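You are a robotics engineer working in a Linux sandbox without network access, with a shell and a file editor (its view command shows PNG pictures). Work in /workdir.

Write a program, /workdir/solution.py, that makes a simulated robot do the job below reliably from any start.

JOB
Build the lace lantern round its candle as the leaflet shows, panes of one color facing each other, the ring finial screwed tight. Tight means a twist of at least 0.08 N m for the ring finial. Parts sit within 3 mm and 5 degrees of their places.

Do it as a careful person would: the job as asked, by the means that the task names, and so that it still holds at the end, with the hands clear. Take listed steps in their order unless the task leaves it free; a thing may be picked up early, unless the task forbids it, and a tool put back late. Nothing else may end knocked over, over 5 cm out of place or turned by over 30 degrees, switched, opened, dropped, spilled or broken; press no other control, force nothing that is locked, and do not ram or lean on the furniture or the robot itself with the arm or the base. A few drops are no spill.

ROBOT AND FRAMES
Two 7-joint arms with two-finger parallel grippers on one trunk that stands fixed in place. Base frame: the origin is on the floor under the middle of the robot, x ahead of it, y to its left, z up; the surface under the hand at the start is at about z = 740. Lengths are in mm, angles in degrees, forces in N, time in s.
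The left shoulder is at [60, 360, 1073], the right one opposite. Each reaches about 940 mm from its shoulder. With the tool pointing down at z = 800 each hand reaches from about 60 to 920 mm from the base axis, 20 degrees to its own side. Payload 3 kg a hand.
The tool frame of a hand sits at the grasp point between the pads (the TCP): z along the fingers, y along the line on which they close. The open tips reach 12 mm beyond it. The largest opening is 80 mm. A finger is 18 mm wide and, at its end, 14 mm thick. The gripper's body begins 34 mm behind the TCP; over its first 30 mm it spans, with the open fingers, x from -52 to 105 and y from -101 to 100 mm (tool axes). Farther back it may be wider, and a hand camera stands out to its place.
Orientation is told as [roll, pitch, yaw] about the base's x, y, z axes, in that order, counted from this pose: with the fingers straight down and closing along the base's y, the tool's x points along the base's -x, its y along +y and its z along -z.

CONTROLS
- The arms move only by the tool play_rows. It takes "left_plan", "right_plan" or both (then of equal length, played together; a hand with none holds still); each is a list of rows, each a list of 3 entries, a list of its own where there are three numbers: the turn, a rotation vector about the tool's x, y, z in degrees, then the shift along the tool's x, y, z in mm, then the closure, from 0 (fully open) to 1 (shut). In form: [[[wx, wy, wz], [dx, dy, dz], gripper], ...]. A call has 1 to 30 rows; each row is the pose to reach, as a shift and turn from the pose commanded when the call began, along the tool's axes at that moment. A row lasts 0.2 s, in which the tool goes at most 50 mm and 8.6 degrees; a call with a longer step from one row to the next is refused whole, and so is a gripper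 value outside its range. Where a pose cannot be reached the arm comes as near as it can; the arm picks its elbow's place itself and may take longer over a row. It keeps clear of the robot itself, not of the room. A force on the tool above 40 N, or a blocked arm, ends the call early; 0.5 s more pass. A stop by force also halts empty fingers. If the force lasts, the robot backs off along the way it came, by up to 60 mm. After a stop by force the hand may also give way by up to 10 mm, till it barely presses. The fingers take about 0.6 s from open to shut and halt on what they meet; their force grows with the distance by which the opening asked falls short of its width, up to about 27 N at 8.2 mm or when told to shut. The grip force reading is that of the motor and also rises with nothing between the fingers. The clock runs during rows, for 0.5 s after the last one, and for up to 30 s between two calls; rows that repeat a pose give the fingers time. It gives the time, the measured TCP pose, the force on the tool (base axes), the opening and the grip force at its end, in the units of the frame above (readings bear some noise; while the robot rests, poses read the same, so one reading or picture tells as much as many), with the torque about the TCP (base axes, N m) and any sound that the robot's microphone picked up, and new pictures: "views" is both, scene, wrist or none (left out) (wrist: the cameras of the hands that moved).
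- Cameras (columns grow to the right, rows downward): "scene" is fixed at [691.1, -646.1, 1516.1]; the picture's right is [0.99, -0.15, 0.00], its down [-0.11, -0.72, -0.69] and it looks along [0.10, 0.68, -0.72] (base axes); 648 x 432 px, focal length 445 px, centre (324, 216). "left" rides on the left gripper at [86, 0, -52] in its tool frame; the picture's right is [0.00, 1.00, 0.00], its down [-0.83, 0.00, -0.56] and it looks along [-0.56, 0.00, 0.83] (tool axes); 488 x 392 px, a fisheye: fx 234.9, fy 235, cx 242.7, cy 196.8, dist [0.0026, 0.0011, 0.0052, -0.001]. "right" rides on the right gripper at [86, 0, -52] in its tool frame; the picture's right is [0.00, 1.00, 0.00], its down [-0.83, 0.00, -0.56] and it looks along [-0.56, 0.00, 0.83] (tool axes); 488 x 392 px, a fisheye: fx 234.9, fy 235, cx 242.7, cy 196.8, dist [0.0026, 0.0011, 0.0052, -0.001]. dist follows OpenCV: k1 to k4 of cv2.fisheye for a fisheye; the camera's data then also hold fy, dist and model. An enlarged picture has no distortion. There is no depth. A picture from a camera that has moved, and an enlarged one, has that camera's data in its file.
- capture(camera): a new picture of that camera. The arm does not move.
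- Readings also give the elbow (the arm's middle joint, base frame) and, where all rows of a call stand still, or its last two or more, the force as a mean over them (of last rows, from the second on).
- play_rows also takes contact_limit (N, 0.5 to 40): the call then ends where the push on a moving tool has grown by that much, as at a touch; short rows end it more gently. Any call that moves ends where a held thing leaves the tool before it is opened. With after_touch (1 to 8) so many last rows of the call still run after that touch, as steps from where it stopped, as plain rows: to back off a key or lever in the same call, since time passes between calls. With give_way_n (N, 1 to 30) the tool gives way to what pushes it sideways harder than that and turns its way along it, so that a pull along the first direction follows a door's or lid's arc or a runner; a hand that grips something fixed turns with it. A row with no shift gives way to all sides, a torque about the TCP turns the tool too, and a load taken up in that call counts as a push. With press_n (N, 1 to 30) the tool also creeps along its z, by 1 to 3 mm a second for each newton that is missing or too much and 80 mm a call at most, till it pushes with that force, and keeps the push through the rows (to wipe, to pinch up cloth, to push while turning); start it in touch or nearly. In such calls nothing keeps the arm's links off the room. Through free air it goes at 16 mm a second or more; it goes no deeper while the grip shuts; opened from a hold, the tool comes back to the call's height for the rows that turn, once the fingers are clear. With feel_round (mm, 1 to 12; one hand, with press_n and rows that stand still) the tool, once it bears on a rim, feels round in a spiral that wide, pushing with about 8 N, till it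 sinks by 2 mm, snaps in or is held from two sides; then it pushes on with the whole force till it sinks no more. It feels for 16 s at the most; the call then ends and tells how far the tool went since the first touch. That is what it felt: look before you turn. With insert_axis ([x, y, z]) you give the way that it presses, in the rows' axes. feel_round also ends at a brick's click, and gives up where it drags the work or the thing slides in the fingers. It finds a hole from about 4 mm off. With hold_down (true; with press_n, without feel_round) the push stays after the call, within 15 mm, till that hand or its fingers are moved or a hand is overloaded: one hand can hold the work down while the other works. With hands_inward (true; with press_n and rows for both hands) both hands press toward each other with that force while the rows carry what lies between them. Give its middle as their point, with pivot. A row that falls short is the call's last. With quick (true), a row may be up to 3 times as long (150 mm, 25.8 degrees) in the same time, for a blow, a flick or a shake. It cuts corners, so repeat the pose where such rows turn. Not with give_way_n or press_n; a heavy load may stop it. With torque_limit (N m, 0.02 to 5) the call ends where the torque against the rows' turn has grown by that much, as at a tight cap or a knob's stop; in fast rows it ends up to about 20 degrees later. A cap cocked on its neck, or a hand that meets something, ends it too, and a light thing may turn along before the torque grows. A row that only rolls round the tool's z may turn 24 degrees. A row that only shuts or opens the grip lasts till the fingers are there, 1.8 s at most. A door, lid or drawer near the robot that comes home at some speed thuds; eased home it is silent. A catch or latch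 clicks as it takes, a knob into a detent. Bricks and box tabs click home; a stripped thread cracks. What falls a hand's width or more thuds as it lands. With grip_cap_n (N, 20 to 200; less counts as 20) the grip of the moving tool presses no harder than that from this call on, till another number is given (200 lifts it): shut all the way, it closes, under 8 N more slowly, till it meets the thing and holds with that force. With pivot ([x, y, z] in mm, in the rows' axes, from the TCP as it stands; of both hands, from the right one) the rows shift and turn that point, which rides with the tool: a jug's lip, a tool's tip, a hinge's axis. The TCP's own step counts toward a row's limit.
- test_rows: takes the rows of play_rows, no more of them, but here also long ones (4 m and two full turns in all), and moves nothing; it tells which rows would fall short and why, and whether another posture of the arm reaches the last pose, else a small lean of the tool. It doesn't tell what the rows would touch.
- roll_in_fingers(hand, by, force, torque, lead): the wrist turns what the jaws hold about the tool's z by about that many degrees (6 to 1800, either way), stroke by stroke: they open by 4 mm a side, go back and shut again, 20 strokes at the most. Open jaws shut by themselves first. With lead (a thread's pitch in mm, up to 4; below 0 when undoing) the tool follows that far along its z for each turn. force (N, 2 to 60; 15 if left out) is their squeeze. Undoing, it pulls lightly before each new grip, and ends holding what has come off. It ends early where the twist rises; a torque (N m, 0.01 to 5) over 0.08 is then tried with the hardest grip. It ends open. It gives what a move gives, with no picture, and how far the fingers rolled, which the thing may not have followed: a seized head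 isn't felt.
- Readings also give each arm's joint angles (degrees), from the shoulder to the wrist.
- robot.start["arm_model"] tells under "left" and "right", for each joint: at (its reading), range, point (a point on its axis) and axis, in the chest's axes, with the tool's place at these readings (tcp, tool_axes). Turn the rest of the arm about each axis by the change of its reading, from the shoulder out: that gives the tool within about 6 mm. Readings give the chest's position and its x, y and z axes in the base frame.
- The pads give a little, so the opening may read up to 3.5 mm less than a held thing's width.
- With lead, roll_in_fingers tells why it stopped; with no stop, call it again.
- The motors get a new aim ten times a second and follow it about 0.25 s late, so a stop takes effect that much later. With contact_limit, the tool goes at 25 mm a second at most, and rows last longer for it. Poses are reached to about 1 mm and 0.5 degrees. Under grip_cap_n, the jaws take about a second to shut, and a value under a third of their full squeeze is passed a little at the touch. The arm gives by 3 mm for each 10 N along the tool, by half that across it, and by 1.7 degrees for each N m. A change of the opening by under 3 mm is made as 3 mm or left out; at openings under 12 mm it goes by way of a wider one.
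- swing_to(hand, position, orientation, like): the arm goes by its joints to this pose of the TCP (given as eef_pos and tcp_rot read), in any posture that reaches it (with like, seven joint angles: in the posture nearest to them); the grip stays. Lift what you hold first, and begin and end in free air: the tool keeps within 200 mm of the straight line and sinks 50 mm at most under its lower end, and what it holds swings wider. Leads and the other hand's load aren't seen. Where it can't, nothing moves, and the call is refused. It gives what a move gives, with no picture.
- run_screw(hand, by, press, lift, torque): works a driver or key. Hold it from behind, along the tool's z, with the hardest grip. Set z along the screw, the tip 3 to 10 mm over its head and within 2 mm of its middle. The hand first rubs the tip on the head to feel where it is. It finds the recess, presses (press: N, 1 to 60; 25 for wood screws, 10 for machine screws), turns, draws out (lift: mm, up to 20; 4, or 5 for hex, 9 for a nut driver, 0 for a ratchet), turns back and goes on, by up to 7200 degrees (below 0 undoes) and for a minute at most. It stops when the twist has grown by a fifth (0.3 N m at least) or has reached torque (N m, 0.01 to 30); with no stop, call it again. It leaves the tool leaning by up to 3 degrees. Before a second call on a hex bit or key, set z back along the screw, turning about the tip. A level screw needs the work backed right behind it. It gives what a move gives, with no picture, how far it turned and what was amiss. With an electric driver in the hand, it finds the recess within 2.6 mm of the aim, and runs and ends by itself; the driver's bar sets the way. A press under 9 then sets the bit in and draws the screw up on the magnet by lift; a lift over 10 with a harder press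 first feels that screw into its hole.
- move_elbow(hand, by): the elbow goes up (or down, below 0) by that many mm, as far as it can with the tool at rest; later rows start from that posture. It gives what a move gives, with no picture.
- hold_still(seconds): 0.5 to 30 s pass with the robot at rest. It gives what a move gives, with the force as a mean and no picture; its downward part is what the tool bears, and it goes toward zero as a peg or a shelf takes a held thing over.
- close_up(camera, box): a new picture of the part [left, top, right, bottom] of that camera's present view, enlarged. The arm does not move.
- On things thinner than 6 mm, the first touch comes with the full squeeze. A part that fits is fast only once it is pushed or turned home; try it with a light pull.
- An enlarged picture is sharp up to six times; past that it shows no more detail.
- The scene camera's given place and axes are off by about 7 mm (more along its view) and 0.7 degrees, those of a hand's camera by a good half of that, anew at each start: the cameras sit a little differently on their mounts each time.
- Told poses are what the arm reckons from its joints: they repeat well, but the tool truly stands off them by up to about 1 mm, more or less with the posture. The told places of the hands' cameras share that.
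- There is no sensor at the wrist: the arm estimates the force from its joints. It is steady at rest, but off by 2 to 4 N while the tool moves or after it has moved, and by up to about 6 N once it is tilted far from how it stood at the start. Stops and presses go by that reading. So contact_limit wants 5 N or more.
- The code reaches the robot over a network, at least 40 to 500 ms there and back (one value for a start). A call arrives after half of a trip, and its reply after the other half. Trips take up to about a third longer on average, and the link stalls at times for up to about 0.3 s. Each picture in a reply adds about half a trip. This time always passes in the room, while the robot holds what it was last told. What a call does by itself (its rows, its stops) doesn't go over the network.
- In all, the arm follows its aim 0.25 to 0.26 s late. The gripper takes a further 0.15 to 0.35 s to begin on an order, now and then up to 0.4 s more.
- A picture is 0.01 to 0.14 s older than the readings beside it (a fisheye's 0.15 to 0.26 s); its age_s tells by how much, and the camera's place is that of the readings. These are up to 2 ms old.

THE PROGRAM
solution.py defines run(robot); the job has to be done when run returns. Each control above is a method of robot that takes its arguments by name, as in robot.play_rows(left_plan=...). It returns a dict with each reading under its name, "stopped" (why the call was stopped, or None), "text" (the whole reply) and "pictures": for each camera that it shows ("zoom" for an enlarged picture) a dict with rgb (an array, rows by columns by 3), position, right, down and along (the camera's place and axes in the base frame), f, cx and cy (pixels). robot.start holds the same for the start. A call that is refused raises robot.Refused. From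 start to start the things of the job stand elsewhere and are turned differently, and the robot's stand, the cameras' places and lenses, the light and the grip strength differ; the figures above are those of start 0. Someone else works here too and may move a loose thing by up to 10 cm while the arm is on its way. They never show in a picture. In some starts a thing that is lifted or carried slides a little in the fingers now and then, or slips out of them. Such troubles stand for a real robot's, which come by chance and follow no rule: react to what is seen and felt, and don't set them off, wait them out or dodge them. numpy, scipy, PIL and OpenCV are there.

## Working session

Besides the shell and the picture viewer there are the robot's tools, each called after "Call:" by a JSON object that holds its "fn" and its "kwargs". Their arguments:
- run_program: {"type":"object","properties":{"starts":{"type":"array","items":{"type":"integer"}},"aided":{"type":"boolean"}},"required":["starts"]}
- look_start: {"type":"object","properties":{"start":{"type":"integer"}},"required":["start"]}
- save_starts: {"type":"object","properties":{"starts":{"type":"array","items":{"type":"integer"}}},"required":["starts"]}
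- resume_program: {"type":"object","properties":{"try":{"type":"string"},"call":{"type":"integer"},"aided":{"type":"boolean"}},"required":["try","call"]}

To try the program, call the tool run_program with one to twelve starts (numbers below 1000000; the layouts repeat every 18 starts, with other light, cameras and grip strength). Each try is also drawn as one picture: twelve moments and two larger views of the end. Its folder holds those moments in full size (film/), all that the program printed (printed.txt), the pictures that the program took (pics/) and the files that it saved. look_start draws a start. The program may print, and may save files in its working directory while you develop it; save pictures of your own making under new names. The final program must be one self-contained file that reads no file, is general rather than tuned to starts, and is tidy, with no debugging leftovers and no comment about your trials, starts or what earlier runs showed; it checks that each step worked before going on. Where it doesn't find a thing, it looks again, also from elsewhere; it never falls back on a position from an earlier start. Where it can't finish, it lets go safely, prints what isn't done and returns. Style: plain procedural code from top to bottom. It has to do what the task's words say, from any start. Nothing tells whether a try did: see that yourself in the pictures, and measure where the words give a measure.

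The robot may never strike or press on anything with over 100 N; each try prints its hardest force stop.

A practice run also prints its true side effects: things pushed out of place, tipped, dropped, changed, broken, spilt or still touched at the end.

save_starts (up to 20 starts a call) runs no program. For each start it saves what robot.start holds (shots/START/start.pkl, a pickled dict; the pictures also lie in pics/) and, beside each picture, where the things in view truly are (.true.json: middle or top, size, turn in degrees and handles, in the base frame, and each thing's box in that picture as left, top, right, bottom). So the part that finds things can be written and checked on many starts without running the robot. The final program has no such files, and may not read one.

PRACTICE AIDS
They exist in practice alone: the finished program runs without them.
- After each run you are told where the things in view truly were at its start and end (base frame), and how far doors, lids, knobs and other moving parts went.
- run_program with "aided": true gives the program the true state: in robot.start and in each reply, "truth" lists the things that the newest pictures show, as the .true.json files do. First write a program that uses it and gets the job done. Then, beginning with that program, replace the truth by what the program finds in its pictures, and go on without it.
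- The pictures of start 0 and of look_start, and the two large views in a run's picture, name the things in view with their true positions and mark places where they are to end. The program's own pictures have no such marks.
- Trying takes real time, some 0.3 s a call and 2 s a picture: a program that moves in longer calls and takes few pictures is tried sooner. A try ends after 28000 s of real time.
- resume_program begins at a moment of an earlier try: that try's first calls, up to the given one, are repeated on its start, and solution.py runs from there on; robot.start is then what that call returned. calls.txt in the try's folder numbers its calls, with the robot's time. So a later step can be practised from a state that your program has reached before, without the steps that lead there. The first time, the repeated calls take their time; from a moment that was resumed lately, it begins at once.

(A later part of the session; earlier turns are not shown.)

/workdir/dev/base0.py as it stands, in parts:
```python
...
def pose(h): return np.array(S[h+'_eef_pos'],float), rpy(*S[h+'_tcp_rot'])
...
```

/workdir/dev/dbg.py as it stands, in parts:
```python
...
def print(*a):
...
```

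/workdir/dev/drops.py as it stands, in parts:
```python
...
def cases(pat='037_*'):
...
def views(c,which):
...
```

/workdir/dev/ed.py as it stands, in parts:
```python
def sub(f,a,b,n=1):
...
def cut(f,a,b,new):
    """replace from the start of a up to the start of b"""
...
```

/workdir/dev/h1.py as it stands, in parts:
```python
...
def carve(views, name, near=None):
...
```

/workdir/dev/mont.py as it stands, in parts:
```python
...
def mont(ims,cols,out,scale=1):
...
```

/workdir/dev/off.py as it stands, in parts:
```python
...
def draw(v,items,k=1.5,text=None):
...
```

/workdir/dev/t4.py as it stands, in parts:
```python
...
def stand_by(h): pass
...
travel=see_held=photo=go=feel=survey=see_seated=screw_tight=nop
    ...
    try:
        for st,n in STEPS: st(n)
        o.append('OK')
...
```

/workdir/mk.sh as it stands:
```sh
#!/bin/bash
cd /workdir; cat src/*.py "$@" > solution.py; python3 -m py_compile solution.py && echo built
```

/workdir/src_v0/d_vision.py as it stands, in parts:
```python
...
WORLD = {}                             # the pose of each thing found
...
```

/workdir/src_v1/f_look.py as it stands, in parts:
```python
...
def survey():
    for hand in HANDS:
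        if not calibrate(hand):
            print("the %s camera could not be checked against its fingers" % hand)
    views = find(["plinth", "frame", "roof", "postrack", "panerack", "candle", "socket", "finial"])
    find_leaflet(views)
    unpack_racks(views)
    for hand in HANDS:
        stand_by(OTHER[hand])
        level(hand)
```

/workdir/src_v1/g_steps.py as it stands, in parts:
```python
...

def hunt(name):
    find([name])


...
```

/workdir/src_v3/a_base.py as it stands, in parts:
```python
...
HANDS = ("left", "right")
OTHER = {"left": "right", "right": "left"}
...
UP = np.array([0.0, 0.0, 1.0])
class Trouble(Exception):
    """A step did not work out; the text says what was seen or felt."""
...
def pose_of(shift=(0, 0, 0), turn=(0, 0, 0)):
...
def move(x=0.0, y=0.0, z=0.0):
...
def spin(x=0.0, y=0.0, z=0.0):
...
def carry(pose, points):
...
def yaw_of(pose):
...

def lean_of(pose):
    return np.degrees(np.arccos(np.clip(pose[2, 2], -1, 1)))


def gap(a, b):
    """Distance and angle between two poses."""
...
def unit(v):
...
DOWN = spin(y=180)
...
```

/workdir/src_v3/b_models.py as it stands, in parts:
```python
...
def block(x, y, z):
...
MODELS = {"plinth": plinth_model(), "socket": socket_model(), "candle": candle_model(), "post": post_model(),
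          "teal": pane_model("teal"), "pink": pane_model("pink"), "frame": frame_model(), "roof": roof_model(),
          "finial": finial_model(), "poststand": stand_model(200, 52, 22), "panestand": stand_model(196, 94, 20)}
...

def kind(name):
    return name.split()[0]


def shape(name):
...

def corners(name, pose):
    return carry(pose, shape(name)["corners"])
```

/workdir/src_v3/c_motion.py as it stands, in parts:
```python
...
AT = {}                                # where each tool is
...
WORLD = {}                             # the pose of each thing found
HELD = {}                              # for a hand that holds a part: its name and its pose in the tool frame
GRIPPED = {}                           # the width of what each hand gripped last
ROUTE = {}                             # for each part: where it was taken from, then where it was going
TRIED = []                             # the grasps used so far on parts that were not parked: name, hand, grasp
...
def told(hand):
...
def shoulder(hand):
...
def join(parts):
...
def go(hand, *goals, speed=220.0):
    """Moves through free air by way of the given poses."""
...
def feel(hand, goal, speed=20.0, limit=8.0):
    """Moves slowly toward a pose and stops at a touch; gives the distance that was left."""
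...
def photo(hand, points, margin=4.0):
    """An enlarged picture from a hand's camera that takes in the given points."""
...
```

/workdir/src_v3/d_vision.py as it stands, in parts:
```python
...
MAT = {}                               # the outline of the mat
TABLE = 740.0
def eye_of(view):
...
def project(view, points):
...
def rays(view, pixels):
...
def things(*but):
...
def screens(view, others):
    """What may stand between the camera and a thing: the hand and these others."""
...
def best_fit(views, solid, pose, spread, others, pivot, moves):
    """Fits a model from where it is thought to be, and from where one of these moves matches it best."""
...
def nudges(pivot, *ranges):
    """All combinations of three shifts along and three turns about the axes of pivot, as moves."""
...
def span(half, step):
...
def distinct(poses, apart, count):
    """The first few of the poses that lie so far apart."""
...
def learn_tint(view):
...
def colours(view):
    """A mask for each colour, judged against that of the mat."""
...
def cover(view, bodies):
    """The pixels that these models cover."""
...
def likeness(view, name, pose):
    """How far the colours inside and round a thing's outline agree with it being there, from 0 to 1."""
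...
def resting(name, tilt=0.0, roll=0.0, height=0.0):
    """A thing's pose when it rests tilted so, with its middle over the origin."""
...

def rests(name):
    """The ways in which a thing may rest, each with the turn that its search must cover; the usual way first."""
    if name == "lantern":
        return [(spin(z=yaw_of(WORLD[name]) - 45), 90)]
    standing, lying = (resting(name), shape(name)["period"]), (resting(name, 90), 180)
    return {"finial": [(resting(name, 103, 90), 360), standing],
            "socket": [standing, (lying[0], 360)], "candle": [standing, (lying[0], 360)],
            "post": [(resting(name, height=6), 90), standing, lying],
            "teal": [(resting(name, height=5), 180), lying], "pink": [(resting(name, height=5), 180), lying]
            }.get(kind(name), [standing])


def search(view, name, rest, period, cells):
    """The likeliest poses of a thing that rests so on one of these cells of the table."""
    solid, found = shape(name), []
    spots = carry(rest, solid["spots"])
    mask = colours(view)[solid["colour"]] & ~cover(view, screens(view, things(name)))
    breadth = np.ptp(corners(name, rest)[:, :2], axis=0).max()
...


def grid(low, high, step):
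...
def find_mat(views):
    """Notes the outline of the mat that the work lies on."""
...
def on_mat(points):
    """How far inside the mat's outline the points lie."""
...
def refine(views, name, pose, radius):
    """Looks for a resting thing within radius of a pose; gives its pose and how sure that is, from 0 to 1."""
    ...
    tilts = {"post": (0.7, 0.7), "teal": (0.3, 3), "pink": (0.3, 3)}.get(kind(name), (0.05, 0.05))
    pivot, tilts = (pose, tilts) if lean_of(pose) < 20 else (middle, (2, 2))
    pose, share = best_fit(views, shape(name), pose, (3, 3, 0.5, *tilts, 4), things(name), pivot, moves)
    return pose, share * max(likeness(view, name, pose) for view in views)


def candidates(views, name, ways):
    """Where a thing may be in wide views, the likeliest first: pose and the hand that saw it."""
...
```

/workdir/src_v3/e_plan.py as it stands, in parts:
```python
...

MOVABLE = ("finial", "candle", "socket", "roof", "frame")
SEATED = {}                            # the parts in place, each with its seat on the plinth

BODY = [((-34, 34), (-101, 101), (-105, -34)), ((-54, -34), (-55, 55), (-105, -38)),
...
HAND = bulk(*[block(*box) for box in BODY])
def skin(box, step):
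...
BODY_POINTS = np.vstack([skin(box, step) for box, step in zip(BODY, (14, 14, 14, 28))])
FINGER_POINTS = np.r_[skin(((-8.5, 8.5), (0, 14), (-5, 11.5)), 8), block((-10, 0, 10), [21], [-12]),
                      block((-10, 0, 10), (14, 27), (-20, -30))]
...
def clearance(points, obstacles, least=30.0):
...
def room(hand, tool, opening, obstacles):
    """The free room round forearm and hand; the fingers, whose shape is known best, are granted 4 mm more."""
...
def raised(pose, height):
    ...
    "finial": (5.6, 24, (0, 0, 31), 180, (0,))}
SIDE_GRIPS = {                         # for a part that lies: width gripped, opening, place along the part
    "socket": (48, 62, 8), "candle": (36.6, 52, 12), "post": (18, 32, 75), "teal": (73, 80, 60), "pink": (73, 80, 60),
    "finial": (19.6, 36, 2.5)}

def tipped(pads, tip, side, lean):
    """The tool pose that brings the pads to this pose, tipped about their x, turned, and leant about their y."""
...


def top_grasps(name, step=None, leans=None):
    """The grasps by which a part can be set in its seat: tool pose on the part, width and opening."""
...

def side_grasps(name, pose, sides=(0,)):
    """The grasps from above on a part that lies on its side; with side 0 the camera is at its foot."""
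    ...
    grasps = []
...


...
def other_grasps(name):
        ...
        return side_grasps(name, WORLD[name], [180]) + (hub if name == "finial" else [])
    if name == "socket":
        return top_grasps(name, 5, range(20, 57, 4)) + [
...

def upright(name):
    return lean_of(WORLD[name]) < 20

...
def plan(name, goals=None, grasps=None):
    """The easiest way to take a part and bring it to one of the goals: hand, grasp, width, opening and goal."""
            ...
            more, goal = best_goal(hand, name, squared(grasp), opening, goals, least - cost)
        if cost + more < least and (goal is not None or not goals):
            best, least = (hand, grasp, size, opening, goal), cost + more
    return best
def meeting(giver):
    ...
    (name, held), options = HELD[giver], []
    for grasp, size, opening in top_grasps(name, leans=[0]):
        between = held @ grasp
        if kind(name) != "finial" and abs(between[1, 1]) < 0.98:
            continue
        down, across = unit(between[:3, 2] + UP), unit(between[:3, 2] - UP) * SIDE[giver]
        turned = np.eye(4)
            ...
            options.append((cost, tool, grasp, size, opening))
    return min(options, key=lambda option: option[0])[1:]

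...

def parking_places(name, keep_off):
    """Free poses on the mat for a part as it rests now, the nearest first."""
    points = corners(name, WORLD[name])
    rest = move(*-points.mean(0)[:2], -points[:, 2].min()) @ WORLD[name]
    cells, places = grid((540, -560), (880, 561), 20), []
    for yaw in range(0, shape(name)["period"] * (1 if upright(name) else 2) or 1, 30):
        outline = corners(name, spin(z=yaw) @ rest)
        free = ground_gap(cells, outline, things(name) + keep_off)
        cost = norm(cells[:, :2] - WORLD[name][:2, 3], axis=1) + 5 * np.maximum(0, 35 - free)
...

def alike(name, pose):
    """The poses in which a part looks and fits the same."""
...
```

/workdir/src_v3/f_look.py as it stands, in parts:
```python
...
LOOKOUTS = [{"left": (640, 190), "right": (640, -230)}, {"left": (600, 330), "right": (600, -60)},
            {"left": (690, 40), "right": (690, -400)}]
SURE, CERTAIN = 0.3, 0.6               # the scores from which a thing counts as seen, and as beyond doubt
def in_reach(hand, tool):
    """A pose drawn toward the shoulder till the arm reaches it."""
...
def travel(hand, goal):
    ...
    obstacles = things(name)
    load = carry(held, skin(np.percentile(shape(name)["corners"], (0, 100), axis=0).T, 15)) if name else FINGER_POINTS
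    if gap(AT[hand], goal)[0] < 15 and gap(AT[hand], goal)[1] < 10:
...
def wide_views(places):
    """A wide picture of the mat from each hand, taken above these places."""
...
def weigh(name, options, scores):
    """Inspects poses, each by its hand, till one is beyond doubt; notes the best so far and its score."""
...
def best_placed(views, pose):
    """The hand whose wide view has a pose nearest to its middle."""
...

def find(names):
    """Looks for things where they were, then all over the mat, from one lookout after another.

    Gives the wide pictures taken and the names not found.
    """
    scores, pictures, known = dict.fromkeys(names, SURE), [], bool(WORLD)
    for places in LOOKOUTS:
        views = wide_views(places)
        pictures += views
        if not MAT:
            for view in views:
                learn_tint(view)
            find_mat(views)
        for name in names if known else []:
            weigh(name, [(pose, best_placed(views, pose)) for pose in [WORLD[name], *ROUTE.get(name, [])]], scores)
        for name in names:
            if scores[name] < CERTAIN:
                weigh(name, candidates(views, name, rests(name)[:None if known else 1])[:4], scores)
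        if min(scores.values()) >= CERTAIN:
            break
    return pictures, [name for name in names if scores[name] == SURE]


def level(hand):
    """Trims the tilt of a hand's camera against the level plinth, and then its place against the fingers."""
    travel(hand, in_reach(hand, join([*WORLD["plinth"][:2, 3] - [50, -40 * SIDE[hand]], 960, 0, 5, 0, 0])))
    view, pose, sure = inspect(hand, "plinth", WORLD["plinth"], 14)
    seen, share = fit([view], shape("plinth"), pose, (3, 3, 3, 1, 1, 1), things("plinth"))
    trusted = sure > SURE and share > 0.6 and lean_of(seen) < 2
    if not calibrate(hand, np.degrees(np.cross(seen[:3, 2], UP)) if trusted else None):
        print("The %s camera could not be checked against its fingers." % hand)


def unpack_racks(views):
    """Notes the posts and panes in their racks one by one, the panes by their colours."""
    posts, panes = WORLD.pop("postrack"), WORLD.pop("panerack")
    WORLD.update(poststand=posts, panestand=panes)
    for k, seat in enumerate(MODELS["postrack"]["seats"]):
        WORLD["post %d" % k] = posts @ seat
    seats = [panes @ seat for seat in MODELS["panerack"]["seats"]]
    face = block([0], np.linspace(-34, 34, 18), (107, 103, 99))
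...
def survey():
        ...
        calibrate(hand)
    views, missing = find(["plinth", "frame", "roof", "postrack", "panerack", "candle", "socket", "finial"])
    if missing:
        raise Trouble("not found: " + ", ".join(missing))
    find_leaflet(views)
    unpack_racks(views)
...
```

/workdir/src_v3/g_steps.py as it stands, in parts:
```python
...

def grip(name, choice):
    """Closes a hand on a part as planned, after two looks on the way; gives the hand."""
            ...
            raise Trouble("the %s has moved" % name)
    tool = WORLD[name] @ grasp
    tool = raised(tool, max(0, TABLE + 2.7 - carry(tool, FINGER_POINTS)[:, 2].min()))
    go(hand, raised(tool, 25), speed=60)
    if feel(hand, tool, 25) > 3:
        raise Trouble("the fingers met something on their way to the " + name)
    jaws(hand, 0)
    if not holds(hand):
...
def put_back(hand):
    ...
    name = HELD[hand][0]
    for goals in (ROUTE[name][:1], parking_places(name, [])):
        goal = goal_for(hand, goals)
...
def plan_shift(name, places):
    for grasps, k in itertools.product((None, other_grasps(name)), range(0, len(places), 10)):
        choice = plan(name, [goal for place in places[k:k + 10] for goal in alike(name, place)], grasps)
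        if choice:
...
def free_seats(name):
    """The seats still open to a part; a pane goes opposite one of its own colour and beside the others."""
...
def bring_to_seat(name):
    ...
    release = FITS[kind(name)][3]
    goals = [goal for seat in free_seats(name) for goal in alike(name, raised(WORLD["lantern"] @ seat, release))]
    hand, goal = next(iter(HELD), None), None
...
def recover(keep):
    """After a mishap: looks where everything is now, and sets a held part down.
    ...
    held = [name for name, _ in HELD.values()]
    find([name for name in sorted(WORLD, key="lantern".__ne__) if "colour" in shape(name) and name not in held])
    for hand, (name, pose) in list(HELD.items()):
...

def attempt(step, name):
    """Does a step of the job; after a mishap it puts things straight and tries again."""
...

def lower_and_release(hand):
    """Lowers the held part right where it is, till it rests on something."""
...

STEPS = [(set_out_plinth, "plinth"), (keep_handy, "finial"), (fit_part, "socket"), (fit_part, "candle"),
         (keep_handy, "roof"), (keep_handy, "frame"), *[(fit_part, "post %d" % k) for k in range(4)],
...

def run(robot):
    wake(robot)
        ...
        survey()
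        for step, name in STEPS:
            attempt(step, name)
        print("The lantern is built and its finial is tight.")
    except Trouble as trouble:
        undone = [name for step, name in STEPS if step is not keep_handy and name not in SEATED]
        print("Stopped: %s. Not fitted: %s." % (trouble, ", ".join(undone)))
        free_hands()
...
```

```bash
cd /workdir; cat > /tmp/x.py <<'E'
from h1 import *
def settle(views,name,pose):
    out=[]
    middle=move(*shape(name)['corners'].mean(0))
    for roll in (np.arange(0,90,15) if kind(name)=='post' else [0]):
        p=pose@spin(z=roll); pv=p@middle
        moves=nudges(pv,span(3,3),span(3,3),span(6,3),span(4,2),span(6,2),[0])
        out.append(best_fit(views,shape(name),p,(4,4,4,4,4,8),things(name),pv,moves))
    return max(out,key=lambda r:r[1]),[round(o[1],2) for o in out]
ims=[]
for c in cases():
    if c['name'][:2] in 'ca so': continue
    W=views(c,'wide'); K=views(c,'close'); name=c['name']; t=time.time()
    q,w2=carve(K,name,c['centre']); t=time.time()
    (r,s),al=settle(K,name,q); m=corners(name,r).mean(0)
    f=lambda p:min(lean_of(p),180-lean_of(p))
    print(c['run'][-2:],name,'tilt',c['tilt'],round(s,2),(m-c['centre']).round(1),round(f(r),1),np.array(al),'like',np.array([likeness(v,name,r) for v in K]),round(time.time()-t,1))
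    if name[:2]=='po': ims.append(cv2.resize(draw(K[2],[(shape(name),r,screens(K[2],things(name)))]),(400,400)))
mont(ims,4,'/tmp/a.png')
E
dev/py /tmp/x.py
```

```text
54 post 2 tilt 92.0 0.87 [ 1.2  0.8 -4.2] 86.3 [0.69 0.63 0.45 0.74 0.78 0.87] like [0.86 0.63 0.71] 1.1
54 pink 1 tilt 29.0 0.72 [-1.2 -0.7  1.8] 28.6 [0.72] like [0.98 0.97 0.99] 0.2
55 post 1 tilt 17.0 0.77 [-0.2 -0.3 -1.2] 16.9 [0.75 0.51 0.53 0.53 0.77 0.71] like [0.93 0.96 0.85] 1.1
55 teal 1 tilt 5.0 0.53 [-0.5 -1.1  0.9] 6.3 [0.53] like [0.92 0.96 0.94] 0.2
56 post 1 tilt 90.0 0.93 [ 0.7 -0.2 -1.9] 89.9 [0.67 0.91 0.93 0.6  0.54 0.59] like [0.99 0.95 1.  ] 1.1
56 pink 1 tilt 1.0 0.68 [-1.4 -1.   1.3] 1.0 [0.68] like [0.6 0.6 0.6] 0.2
57 post 1 tilt 92.0 0.84 [-0.4 -0.2 -2.9] 88.0 [0.84 0.64 0.61 0.62 0.56 0.76] like [0.96 0.97 0.93] 1.2
57 teal 0 tilt 101.0 0.79 [ 0.3  1.6 -1.2] 78.8 [0.79] like [0.85 0.84 0.85] 0.3
58 post 1 tilt 103.0 0.81 [-0.2 -0.4 -2.5] 77.4 [0.81 0.73 0.56 0.62 0.61 0.75] like [0.92 0.99 0.98] 1.1
58 pink 1 tilt 35.0 0.95 [-0.4  2.4 -2.9] 35.1 [0.95] like [1.   0.68 0.99] 0.2
59 post 3 tilt 102.0 0.74 [-0.   0.2 -3.1] 77.6 [0.74 0.63 0.49 0.59 0.63 0.64] like [0.68 0.83 0.78] 1.4
59 pink 0 tilt 29.0 0.82 [ 0.6  3.3 -3.8] 28.6 [0.82] like [0.86 0.98 1.  ] 0.2
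60 post 3 tilt 100.0 0.98 [-0.1 -0.6 -1.4] 79.9 [0.98 0.7  0.58 0.53 0.65 0.64] like [0.97 0.94 0.98] 1.2
60 pink 0 tilt 5.0 0.94 [-0.1  0.3 -0.1] 5.0 [0.94] like [1. 1. 1.] 0.2
61 post 0 tilt 102.0 0.85 [ 1.9 -1.1 -4.2] 77.3 [0.77 0.85 0.65 0.52 0.59 0.72] like [0.65 0.74 0.7 ] 1.2
61 pink 0 tilt 14.0 0.9 [-0.4  0.7  0.3] 13.8 [0.9] like [1. 1. 1.] 0.2
62 post 0 tilt 92.0 0.78 [-2.8 -0.2 -0.8] 87.8 [0.78 0.51 0.42 0.49 0.69 0.43] like [0.74 0.74 0.9 ] 1.0
62 pink 1 tilt 4.0 0.79 [0.7 1.1 1.6] 1.7 [0.79] like [0.94 1.   1.  ] 0.2
63 post 2 tilt 103.0 0.87 [-0.8 -1.4 -0.7] 77.0 [0.87 0.82 0.56 0.56 0.61 0.63] like [0.74 0.95 0.92] 1.1
63 pink 1 tilt 72.0 0.75 [ 0.  -0.7 -0.4] 71.9 [0.75] like [1.   0.92 1.  ] 0.2
```

View /tmp/a.png

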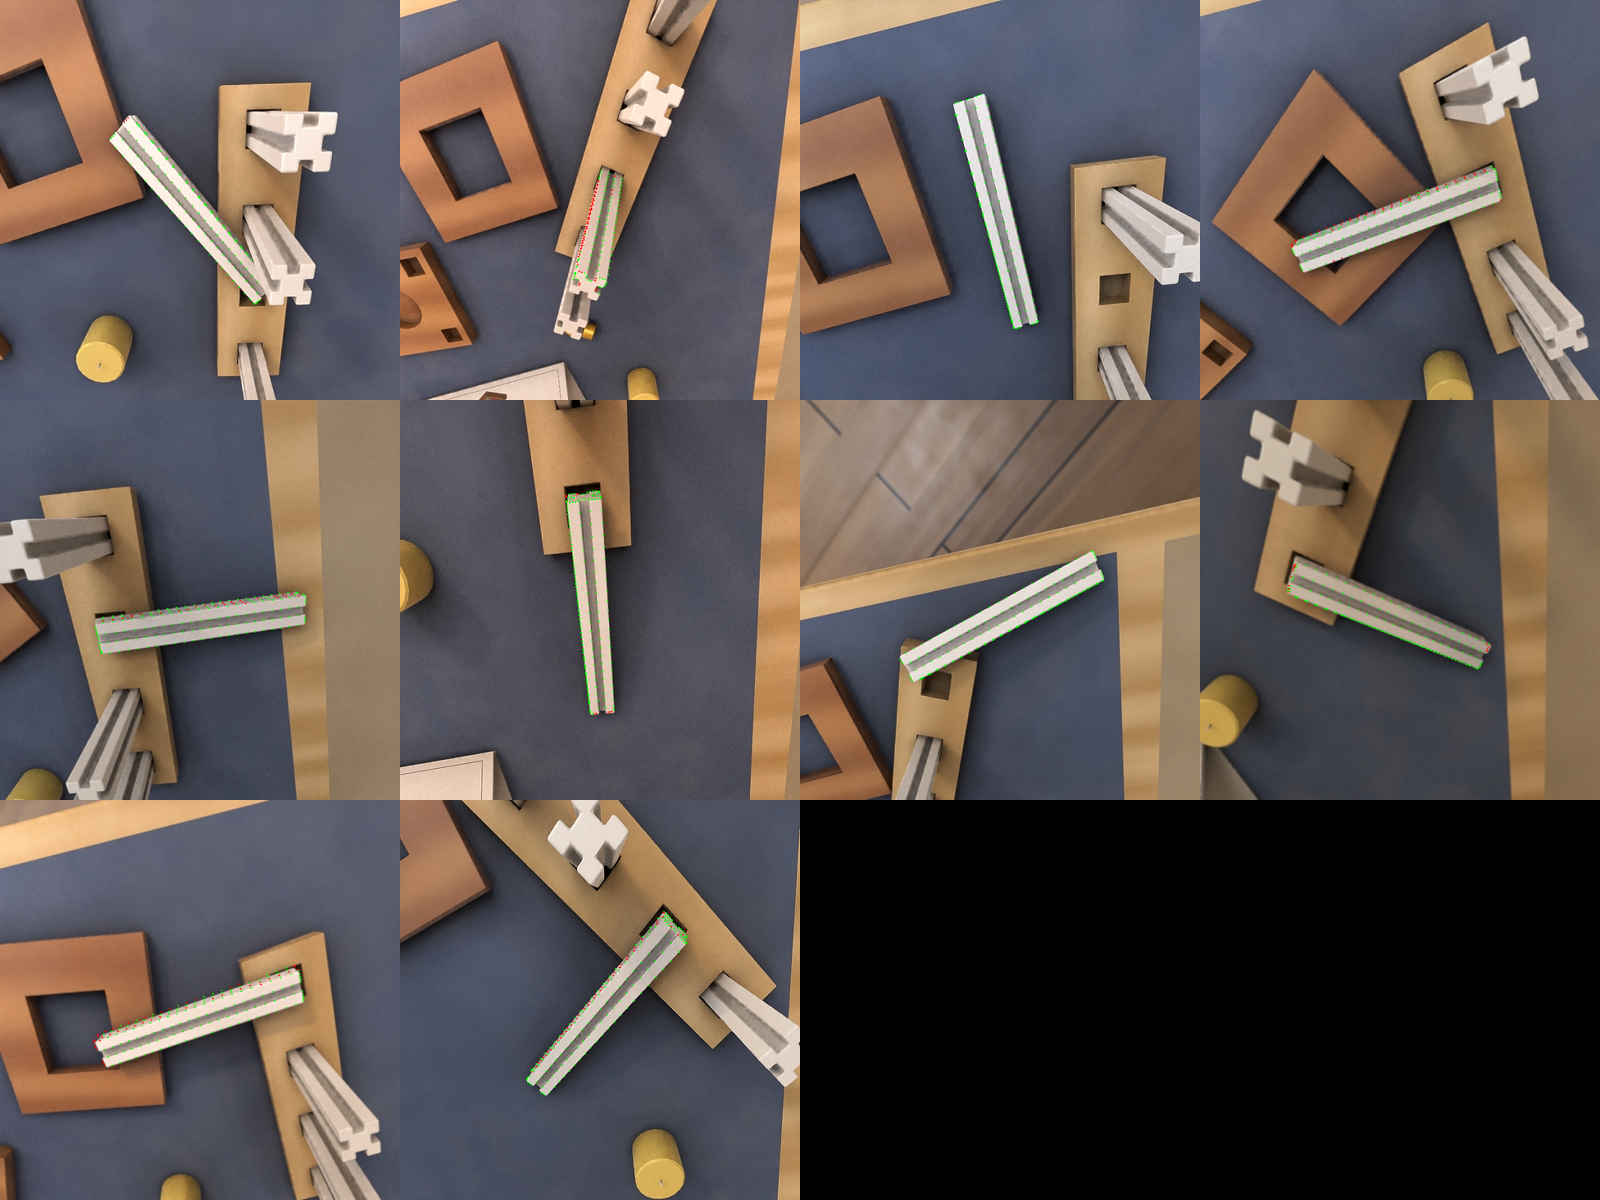

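```bash
cd /workdir; cat > /tmp/e.py <<'E'
from ed import *
# ---------- models
sub('b','''def kind(name):''','''SLENDER = ("post", "teal", "pink")    # the parts that come in racks and are the same at both ends


def kind(name):''')
sub('b','''def corners(name, pose):
    return carry(pose, shape(name)["corners"])
''','''def corners(name, pose):
    return carry(pose, shape(name)["corners"])


def bounds(name):
    return np.percentile(shape(name)["corners"], (0, 100), axis=0)


def middle_of(name, pose):
    return carry(pose, bounds(name).mean(0))
''')
sub('a','''def lean_of(pose):''','''def heading_of(pose):
    return np.degrees(np.arctan2(pose[1, 2], pose[0, 2]))


def lean_of(pose):''')
# ---------- vision
cut('d','def rests(name):','def search(','''def lying(name):
    return resting(name, 103, 90) if name == "finial" else resting(name, 90)


def rests(name):
    """The ways in which a thing may rest, each with the turn that its search must cover; the usual way first."""
    if name == "lantern":
        return [(spin(z=yaw_of(WORLD[name]) - 45), 90)]
    upright = resting(name, height=5.5 * (kind(name) in SLENDER)), shape(name)["period"]
    fallen = lying(name), 360
    return {"finial": [fallen, upright], "socket": [upright, fallen], "candle": [upright, fallen]}.get(name, [upright])


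''')
sub('d','''    pivot, tilts = (pose, tilts) if lean_of(pose) < 20 else (middle, (2, 2))
    pose, share = best_fit(views, shape(name), pose, (3, 3, 0.5, *tilts, 4), things(name), pivot, moves)
''','''    pivot, spread = pose, (3, 3, 0.5, *tilts, 4)
    if lean_of(pose) > 10:
        pivot, spread = middle, (3, 3, 2 if kind(name) in SLENDER else 0.5, 2, 2, 4)
    pose, share = best_fit(views, shape(name), pose, spread, things(name), pivot, moves)
''')
open('/workdir/src/d_vision.py','a').write('''

# ---------------------------------------------------------------- finding a part that has fallen

WEARERS = {"white": ("post", "teal", "pink", "roof", "leaflet"), "teal": ("teal", "roof", "leaflet"),
           "pink": ("pink", "leaflet")}


def evidence(view, name):
    """For each pixel: 1 where a part's colour shows unexplained, -1 where the part plainly is not, else 0."""
    colour, light, eye = shape(name)["colour"], view["image"].sum(2), eye_of(view)[:3, 3]
    others = {other: pose for other, pose in WORLD.items() if other not in (name, "lantern")}
    others.update({other: WORLD["lantern"] @ seat for other, seat in SEATED.items()})
    tall = [(shape(other), pose) for other, pose in others.items() if corners(other, pose)[:, 2].max() > TABLE + 26]
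    alike = [(shape(other), pose) for other, pose in others.items() if kind(other) in WEARERS.get(colour, MODELS)]
    own = colours(view)[colour]
    if colour == "white" and colours(view)["mat"].any():
        own = own & (light > np.median(light[colours(view)["mat"]]))
    own = cv2.morphologyEx(own.astype(np.uint8), cv2.MORPH_OPEN, np.ones((3, 3))) > 0
    explained = cv2.dilate(cover(view, screens(view, alike)).astype(np.uint8), np.ones((5, 5))) > 0
    if colour not in ("teal", "pink"):
        sights = rays(view, np.argwhere(own)[:, ::-1])
        explained[own] |= on_mat(eye + sights * (TABLE - eye[2]) / sights[:, 2:]) < 5
    return np.where(explained, 0, np.where(own, 1, cover(view, tall) - 1.0)).astype(np.float32)


def support(views, maps, points):
    """The mean evidence that the views give for each point."""
    total = 0
    for view, signs in zip(views, maps):
        at = (project(view, points) + 0.5).astype(int).clip(0, np.array(signs.shape[::-1]) - 1)
        total = total + signs[at[..., 1], at[..., 0]]
    return np.where(points[..., 2] > TABLE - 2, total / len(views), -1)


def sight_lines(view, mask, point):
    """The lines, each as eye and direction, along which the marked pixels near a point are seen."""
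    eye, sights = eye_of(view)[:3, 3], unit(rays(view, np.argwhere(mask)[:, ::-1]))
    sights = sights[norm(np.cross(sights, point - eye), axis=1) < 90]
    return np.c_[np.tile(eye, (len(sights), 1)), sights][::len(sights) // 60 + 1]


def struck(half, turns, places, lines):
    """The share of the lines that meets a box in each of its poses."""
    slopes = lines[:, 3:] @ turns + 1e-9
    middles, halves = (places[:, None] - lines[:, :3]) @ turns / slopes, half / abs(slopes)
    return ((middles - halves).max(2) < (middles + halves).min(2)).sum(1) / (len(lines) + 1)


def carve(views, name, cells):
    """The pose, however tilted, in which a part among these cells best accounts for its colour in the views.

    A swarm of random poses is thinned out and bred anew, in ever finer steps.
    """
    chance, signs = np.random.default_rng(len(TRIED)), [evidence(view, name) for view in views]
    maps = [np.pad(cv2.GaussianBlur(cv2.dilate(s, np.ones((3, 3))), (0, 0), 1)[1:-1, 1:-1], 1) for s in signs]
    middle = bounds(name).mean(0)
    points = chance.permutation(shape(name)["edges"][:, :3])[:60] - middle
    cells = cells[np.argsort(-support(views, maps, cells))[:300]]
    turns, lines = Rotation.random(15000, chance), np.zeros((0, 6))
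    places = chance.choice(cells, len(turns)) - turns.apply(chance.choice(points, len(turns)))
    for step in np.geomspace(10, 1.5, 16):
        worth = support(views, maps, points @ turns.inv().as_matrix() + places[:, None]).mean(1)
        worth += 0.7 * struck(bounds(name)[1] - middle, turns.as_matrix(), places, lines)
        best = np.argsort(-worth)[:int(25 * step)]
        if not len(lines):
            lines = np.vstack([sight_lines(view, s > 0, places[best[0]]) for view, s in zip(views, signs)])
        picks = np.r_[best, chance.choice(best, 2500)]
        noise = np.r_[np.zeros((len(best), 6)), chance.normal(0, step, (2500, 6)) * chance.random((2500, 1))]
        turns = Rotation.from_rotvec(1.5 * noise[:, 3:], degrees=True) * turns[picks]
        places = places[picks] + noise[:, :3]
    return pose_of(places[0], turns[0].as_rotvec(degrees=True)) @ move(*-middle)


def over_mat():
    """A grid of points through all the room over the mat that a part may be in."""
    cells = grid((400, -800), (1100, 800), 7)
    return (cells[on_mat(cells) > -15][:, None] + np.arange(4, 230, 7)[:, None] * UP).reshape(-1, 3)


def settle(views, name, pose):
    """Draws a carved pose onto the edges in close views; gives it and how sure it is, from 0 to 1.

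    The foot of a post or pane is taken to be the end nearer to where it was last meant to be.
    """
    middle = move(*bounds(name).mean(0))
    ends, results = [pose, pose @ middle @ spin(y=180) @ inv(middle)], []
    if kind(name) in SLENDER:
        places = [WORLD[name], *ROUTE.get(name, [])]
        ends = [min(ends, key=lambda end: min(gap(end, place)[0] for place in places))]
    for end, roll in itertools.product(ends, range(0, {"post": 90, "finial": 180}.get(kind(name), 1), 15)):
        start = end @ spin(z=roll)
        moves = nudges(start @ middle, span(3, 3), span(3, 3), span(6, 3), span(4, 2), span(6, 2), [0])
        results.append(best_fit(views, shape(name), start, (4, 4, 4, 4, 4, 8), things(name), start @ middle, moves))
    pose, share = max(results, key=lambda result: result[1])
    pose = move(z=max(0, TABLE - corners(name, pose)[:, 2].min())) @ pose
    return pose, share * max(likeness(view, name, pose) for view in views)
''')
# SEATED lives with the other records
sub('e','''SEATED = {}                            # the parts in place, each with its seat on the plinth
''','')
sub('c','''HELD = {}   ''','''SEATED = {}                            # the parts in place, each with its seat on the plinth
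HELD = {}   ''')
# ---------- planning
cut('e','SIDE_GRIPS = {','def tipped(','''SIDE_GRIPS = {                         # for a part that lies: width, opening, places along it, TCP's heights over them
    "socket": (48, 62, [8], [0]),
    "candle": (36.6, 52, [12], [0]),
    "post": (18, 34, (75, 55, 35, 95, 115), [6]),
    "teal": (73, 80, (60, 40, 20, 85), (6, 10.5)),
    "pink": (73, 80, (60, 40, 20, 85), (6, 10.5)),
    "finial": (19.6, 36, [2.5], [0])}


''')
cut('e','def side_grasps(','    if name == "socket":','''def off_table(tool, height):
    """A tool pose raised till the fingertips are at least so high over the table."""
    return raised(tool, max(0, TABLE + height - carry(tool, FINGER_POINTS)[:, 2].min()))


def side_grasps(name, pose, side):
    """The grasps from above across a part that lies; with side 0 the camera is at its foot."""
    if kind(name) not in SIDE_GRIPS:
        return []
    size, opening, places, heights = SIDE_GRIPS[kind(name)]
    steep = inv(pose) @ spin(z=heading_of(pose) + side)
    if kind(name) in SLENDER:
        period = shape(name)["period"]
        steep = spin(z=(np.degrees(np.arctan2(steep[0, 1], steep[1, 1])) + period / 2) % period - period / 2) @ steep
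    steep[:3, 3] = 0
    grasps = [inv(pose) @ off_table(pose @ move(z=along) @ steep @ spin(y=lean) @ DOWN @ move(z=-height), 1)
              for along, height, lean in itertools.product(places, heights, (0, -12, 12, -24, 24, -36, 36))]
    body = skin(bounds(name).T, 15)
    return [(grasp, size, opening) for grasp in grasps if clearance(body, [(HAND, grasp)]) > 4]


def end_grasps(pose):
    """The grasps from above on a lying finial, between the foot of its hub and the top of its ring."""
    grasps = []
    for side, lean in itertools.product((90, -90), (0, -12, 12, -24, 24)):
        tool = spin(z=heading_of(pose) + side) @ spin(y=lean) @ DOWN @ move(5 * np.sign(lean), 0, -11.5)
        grasps.append((inv(pose) @ off_table(move(*carry(pose, 21.3 * UP)[:2]) @ tool, 1), 42.5, 54))
    return grasps


def takers(name, held):
    """The grasps by which the other hand can take a part by its top while one hand holds it so."""
    return [(grasp, size, opening) for grasp, size, opening in top_grasps(name, leans=[0])
            if (name == "finial" or abs((held @ grasp)[1, 1]) > 0.98) and (held @ grasp)[2, 2] > -0.8
            and clearance(carry(held @ grasp, np.r_[BODY_POINTS, FINGER_POINTS]), [(HAND, np.eye(4))]) > 6
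            and (grasp[2, 3] - inv(held)[2, 3] > 35 or kind(name) not in SLENDER)]


def usual_grasps(name, pose=None):
    """The grasps from which a part gets to its seat, at once or by way of the other hand."""
    pose = WORLD[name] if pose is None else pose
    if lean_of(pose) > STEEP:
        return [choice for choice in side_grasps(name, pose, 0) if takers(name, inv(choice[0]))]
    offsets = (0, 5, -5) if lean_of(pose) > 8 else [0]
    return [(grasp @ move(x), size, opening) for x in offsets for grasp, size, opening in top_grasps(name)]


def other_grasps(name):
    """Awkward grasps that will do to move a part from a tight or far spot."""
    pose = WORLD[name]
    if lean_of(pose) > 25:
        return side_grasps(name, pose, 0) + side_grasps(name, pose, 180) + end_grasps(pose) * (name == "finial")
''')
sub('e','''def upright(name):
    return lean_of(WORLD[name]) < 20''','''def upright(name):
    return lean_of(WORLD[name]) <= STEEP''')
sub('e','''MOVABLE = ("finial", "candle", "socket", "roof", "frame")
''','''MOVABLE = ("finial", "candle", "socket", "roof", "frame")
STEEP = 50                             # the lean up to which a part is taken by its top
''')
sub('e','''        if cost + more < least and (goal is not None or not goals):
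''','''        if cost + more < least and (goal is not None or not goals) and room(hand, pose @ grasp, size, obstacles) > 4.9:
''')
sub('e','''    for grasp, size, opening in top_grasps(name, leans=[0]):
        between = held @ grasp
        if kind(name) != "finial" and abs(between[1, 1]) < 0.98:
            continue
''','''    for grasp, size, opening in takers(name, held):
        between = held @ grasp
''')
sub('e','''    return min(options, key=lambda option: option[0])[1:]''','''    if not options:
        raise Trouble("the %s leaves no room for the other hand" % name)
    return min(options, key=lambda option: option[0])[1:]''')
cut('e','def parking_places(','        outline = corners(name, spin(z=yaw) @ rest)','''def parking_places(name, keep_off):
    """Free poses on the mat for a part, the nearest first; it goes there lying unless it stands now and can do so."""
    rest, period = spin(z=heading_of(WORLD[name])) @ lying(name), 360
    if upright(name) and kind(name) not in SLENDER:
        rest, period = spin(z=yaw_of(WORLD[name])), shape(name)["period"]
    cells, places = grid((540, -560), (880, 561), 20), []
    for yaw in range(0, period or 1, 30):
''')
cut('e','def alike(name, pose):',None,'''def alike(name, poses):
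    """All the poses in which a part looks and fits as it does in these."""
    return [pose @ spin(z=yaw) for pose in poses
            for yaw in range(0, 360, 20 if name == "finial" and lean_of(pose) < 20 else shape(name)["period"] or 20)]
''')
# ---------- looking
sub('f','''skin(np.percentile(shape(name)["corners"], (0, 100), axis=0).T, 15)''','''skin(bounds(name).T, 15)''')
cut('f','def find(names):','def level(','''def find(names):
    """Looks for things all over the mat, from one lookout after another; gives the wide pictures taken."""
    scores, pictures = dict.fromkeys(names, SURE), []
    for places in LOOKOUTS:
        views = wide_views(places)
        pictures += views
        if not MAT:
            for view in views:
                learn_tint(view)
            find_mat(views)
        for name in names:
            if scores[name] < CERTAIN:
                weigh(name, candidates(views, name, rests(name)[:1])[:4], scores)
        if min(scores.values()) >= CERTAIN:
            break
    if min(scores.values()) == SURE:
        raise Trouble("not found: " + ", ".join(name for name in names if scores[name] == SURE))
    return pictures


def look_round(point):
    """Three close pictures of the place round a point, from different sides."""
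    hand = min(HANDS, key=lambda hand: norm(shoulder(hand) - point) + 250 * (hand in HELD))
    stand_by(OTHER[hand])
    views = []
    for x, y in ((66, 110), (-64, -110), (26, 0)):
        travel(hand, in_reach(hand, join([point[0] + x, point[1] + y, 1110 if hand in HELD else 990, 0, 0, 0, 0])))
        views.append(photo(hand, point + block((-85, 85), (-85, 85), (-40, 40))))
    return views


def hunt(name, pictures, least):
    """Seeks a thing that may have been moved or have fallen; notes the pose that is surest, if above least."""
    cells = over_mat()
    for k, guess in enumerate([None] * (name != "lantern") + [p for p, _ in candidates(pictures, name, rests(name))[:2]]):
        pass


def find_again(names):
    """Looks for things where they were or were going, and hunts for those that are not clearly there."""
    scores, pictures = dict.fromkeys(names, SURE), []
    for places in LOOKOUTS:
        views = wide_views(places)
        pictures += views
        for name in names:
            weigh(name, [(pose, best_placed(views, pose)) for pose in [WORLD[name], *ROUTE.get(name, [])]], scores)
        if min(scores.values()) >= CERTAIN:
            return
    for name in sorted(names, key=scores.get):
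        if scores[name] < CERTAIN:
            hunt(name, pictures, scores[name] + 0.1)


''')
cut('f','def hunt(','def find_again(','''def hunt(name, pictures, least):
    """Seeks a thing that may have been moved or have fallen; notes its surest pose, if that scores above least."""
    cells = over_mat()
    guesses = [pose for pose, _ in candidates(pictures, name, rests(name))[:4]]
    spots = ([carve(pictures, name, cells)] if name != "lantern" else []) + guesses
    for spot in distinct([move(*middle_of(name, pose)) for pose in spots], 40, 3):
        point = spot[:3, 3]
        views = look_round(point)
        found = [refine(views, name, pose, 9) for pose in guesses if norm(middle_of(name, pose) - point) < 50]
        if name != "lantern":
            pose, sure = settle(views, name, carve(views, name, cells[norm(cells - point, axis=1) < 100]))
            found.append((pose, sure - 0.1 * (kind(name) not in SLENDER)))
        for pose, sure in found:
            if sure > least:
                WORLD[name], least = pose, sure
        if least >= CERTAIN:
            return


''')
sub('f','''    views, missing = find(["plinth", "frame", "roof", "postrack", "panerack", "candle", "socket", "finial"])
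    if missing:
        raise Trouble("not found: " + ", ".join(missing))
''','''    views = find(["plinth", "frame", "roof", "postrack", "panerack", "candle", "socket", "finial"])
''')
# ---------- steps
sub('g','''    tool = WORLD[name] @ grasp
    tool = raised(tool, max(0, TABLE + 2.7 - carry(tool, FINGER_POINTS)[:, 2].min()))
    go(hand, raised(tool, 25), speed=60)
    if feel(hand, tool, 25) > 3:
        raise Trouble("the fingers met something on their way to the " + name)
''','''    tool = off_table(WORLD[name] @ grasp, 2.7)
    go(hand, raised(tool, 25), speed=60)
    if feel(hand, tool, 25) > 3:
        raise Trouble("the fingers met something on their way to the " + name)
    if size > 40 and not upright(name) and carry(tool, FINGER_POINTS)[:, 2].min() < TABLE + 3:
        touch_down(hand)
''')
sub('g','''def grip(name, choice):''','''def touch_down(hand):
    """Brings fingertips that are near the table to a millimetre over it, by touch, for a grip on a thin edge."""
    feel(hand, raised(AT[hand], -7), 5)
    go(hand, raised(told(hand), 1.2), speed=20)


def grip(name, choice):''')
sub('g','''    for goals in (ROUTE[name][:1], parking_places(name, [])):''','''    for goals in (ROUTE[name][:1], alike(name, parking_places(name, [])[:60])):''')
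sub('g','''plan(name, [goal for place in places[k:k + 10] for goal in alike(name, place)], grasps)''','''plan(name, alike(name, places[k:k + 10]), grasps)''')
sub('g','''    goals = [goal for seat in free_seats(name) for goal in alike(name, raised(WORLD["lantern"] @ seat, release))]''','''    goals = alike(name, [raised(WORLD["lantern"] @ seat, release) for seat in free_seats(name)])''')
sub('g','''    find([name for name in sorted(''','''    find_again([name for name in sorted(''')
cut('g','def attempt(','def lower_and_release(','''def next_part(names, tries):
    """Of parts whose order is free, the one to go on with: a fallen one comes first if a hand gets at it."""
    waiting = [name for name, _ in HELD.values() if name in names] or [name for name in names if name not in SEATED]
    if len(waiting) > 1:
        waiting.sort(key=lambda name: lean_of(WORLD[name]) < 10)
        waiting = [name for name in waiting if plan(name, None, usual_grasps(name) + other_grasps(name))] or waiting
    return waiting[tries // 4 % len(waiting)]


def attempt(step, names):
    """Does a step of the job on one of these parts; after a mishap it puts things straight and tries again."""
    name = None
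    for k in range(10):
        try:
            if k:
                recover(name if step in (fit_part, fit_finial) and k % 3 else None)
            name = next_part(names, k)
            return step(name)
        except Trouble as trouble:
            print("Setback with the %s: %s." % (name, trouble))
    raise Trouble("no way on with the " + name)


''')
cut('g','STEPS = [','def run(','''POSTS, PANES = ["post %d" % k for k in range(4)], ["teal 0", "pink 0", "teal 1", "pink 1"]
STEPS = [(set_out_plinth, ["plinth"]), (keep_handy, ["finial"]), (fit_part, ["socket"]), (fit_part, ["candle"]),
         (keep_handy, ["roof"]), (keep_handy, ["frame"]), *[(fit_part, POSTS)] * 4, *[(fit_part, PANES)] * 4,
         (fit_part, ["frame"]), (fit_part, ["roof"]), (fit_finial, ["finial"])]


''')
sub('g','''        for step, name in STEPS:
            attempt(step, name)''','''        for step, names in STEPS:
            attempt(step, names)''')
sub('g','''        undone = [name for step, name in STEPS if step is not keep_handy and name not in SEATED]
''','''        undone = {name: 0 for step, names in STEPS if step is not keep_handy for name in names if name not in SEATED}
''')
E
dev/py /tmp/e.py && sed -i 's/for st,n in STEPS: st(n)/for st,n in STEPS: st(next_part(n,0))/' dev/t4.py && ./mk.sh && dev/py t4.py $(seq 0 17)
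```

```text
built
0 [656. -52.] -84 PARK fi:r0/66 [552. 182.] pl:r0/59 so:r30/35 ca:l0/39 PARK ro:r0/34 [ 800. -160.] fr:l0/113 ro:r0/36 fi:l0/53 OK 8.9
1 [ 648. -100.] -72 pl:r0/64 PARK no so:r10/34 ca:l30/18 fr:l0/83 ro:r0/46 PARK no NONE finial 14.5
2 [ 648. -100.] -78 PARK fi:r0/50 [ 798. -248.] pl:r0/61 so:r20/35 ca:l0/19 fr:l0/86 ro:r0/53 fi:r0/53 OK 7.1
3 [ 648. -116.] 12 PARK fi:r12/26 [ 641. -383.] pl:r0/67 so:r10/27 ca:l0/28 fr:l0/82 ro:r0/163 fi:r0/211 OK 6.3
4 [ 648. -100.] -78 PARK fi:r0/51 [ 798. -249.] pl:r0/62 so:r20/22 ca:l0/27 fr:l0/86 ro:r0/160 fi:r0/53 OK 6.2
5 [696.  12.] 12 PARK fi:r12/112 [ 639. -199.] PARK ro:l10/34 [860. 400.] pl:l0/42 PARK so:r27/8 [ 800. -120.] so:r0/23 ca:l0/65 fr:l0/63 ro:l10/34 fi:r0/193 OK 16.0
6 [648. -28.] 18 pl:r0/36 PARK no so:r10/27 ca:l0/74 fr:l0/75 ro:r0/128 fi:l0/11 OK 11.1
7 [656. -76.] -78 PARK fi:l0/131 [556. 179.] pl:r0/75 so:r10/35 ca:l0/20 PARK ro:r0/33 [ 800. -160.] fr:l0/40 ro:r0/36 fi:l0/263 OK 7.5
8 [704.  12.] -48 PARK fi:r0/70 [ 751. -136.] pl:r0/41 so:r10/50 ca:l0/51 fr:l0/60 ro:r0/60 fi:r0/71 OK 10.0
9 [ 648. -100.] -78 PARK fi:l0/11 [762.  67.] pl:r0/78 so:r10/8 ca:l10/24 fr:l0/86 ro:r0/160 fi:l0/35 OK 6.7
10 [688. -20.] -72 PARK fi:r0/112 [ 641. -298.] pl:r0/25 so:r20/30 ca:l10/39 PARK ro:r10/89 [ 720. -180.] fr:l0/45 ro:r0/89 fi:r0/202 OK 10.2
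11 [ 648. -100.] -72 PARK fi:r0/48 [ 799. -242.] pl:r0/59 so:r30/39 PARK ca:l45/9 [860. 300.] ca:l10/33 fr:l0/83 ro:r0/160 fi:r0/51 OK 12.6
12 [656.  76.] 96 PARK fi:l0/52 [788. 198.] pl:l0/97 so:r30/26 ca:l0/39 fr:l0/133 ro:r10/84 fi:l12/44 OK 6.4
13 [664.  44.] 180 pl:l0/70 PARK no PARK so:r21/-5 [760. -80.] so:r0/46 ca:l0/121 fr:l0/101 ro:r0/77 PARK no NONE finial 23.0
14 [664. -36.] 90 PARK fr:l0/34 [840. 180.] pl:r0/53 so:r30/5 ca:l0/81 fr:l0/34 ro:r0/59 fi:r12/27 OK 3.2
15 [672.  -4.] 0 PARK fi:l0/129 [704. 191.] pl:l0/69 so:r0/39 ca:l10/42 fr:l0/115 ro:r0/96 fi:l0/128 OK 8.4
16 [680. -12.] -90 PARK fi:r0/38 [ 791. -156.] pl:l0/62 so:r10/32 ca:l0/80 fr:l0/119 ro:r0/93 fi:r0/39 OK 7.4
17 [696.   4.] -96 PARK no pl:l0/59 PARK no so:r30/40 ca:l0/74 PARK ro:r0/22 [ 700. -140.] fr:l0/107 ro:r0/71 PARK no NONE finial 30.2
```

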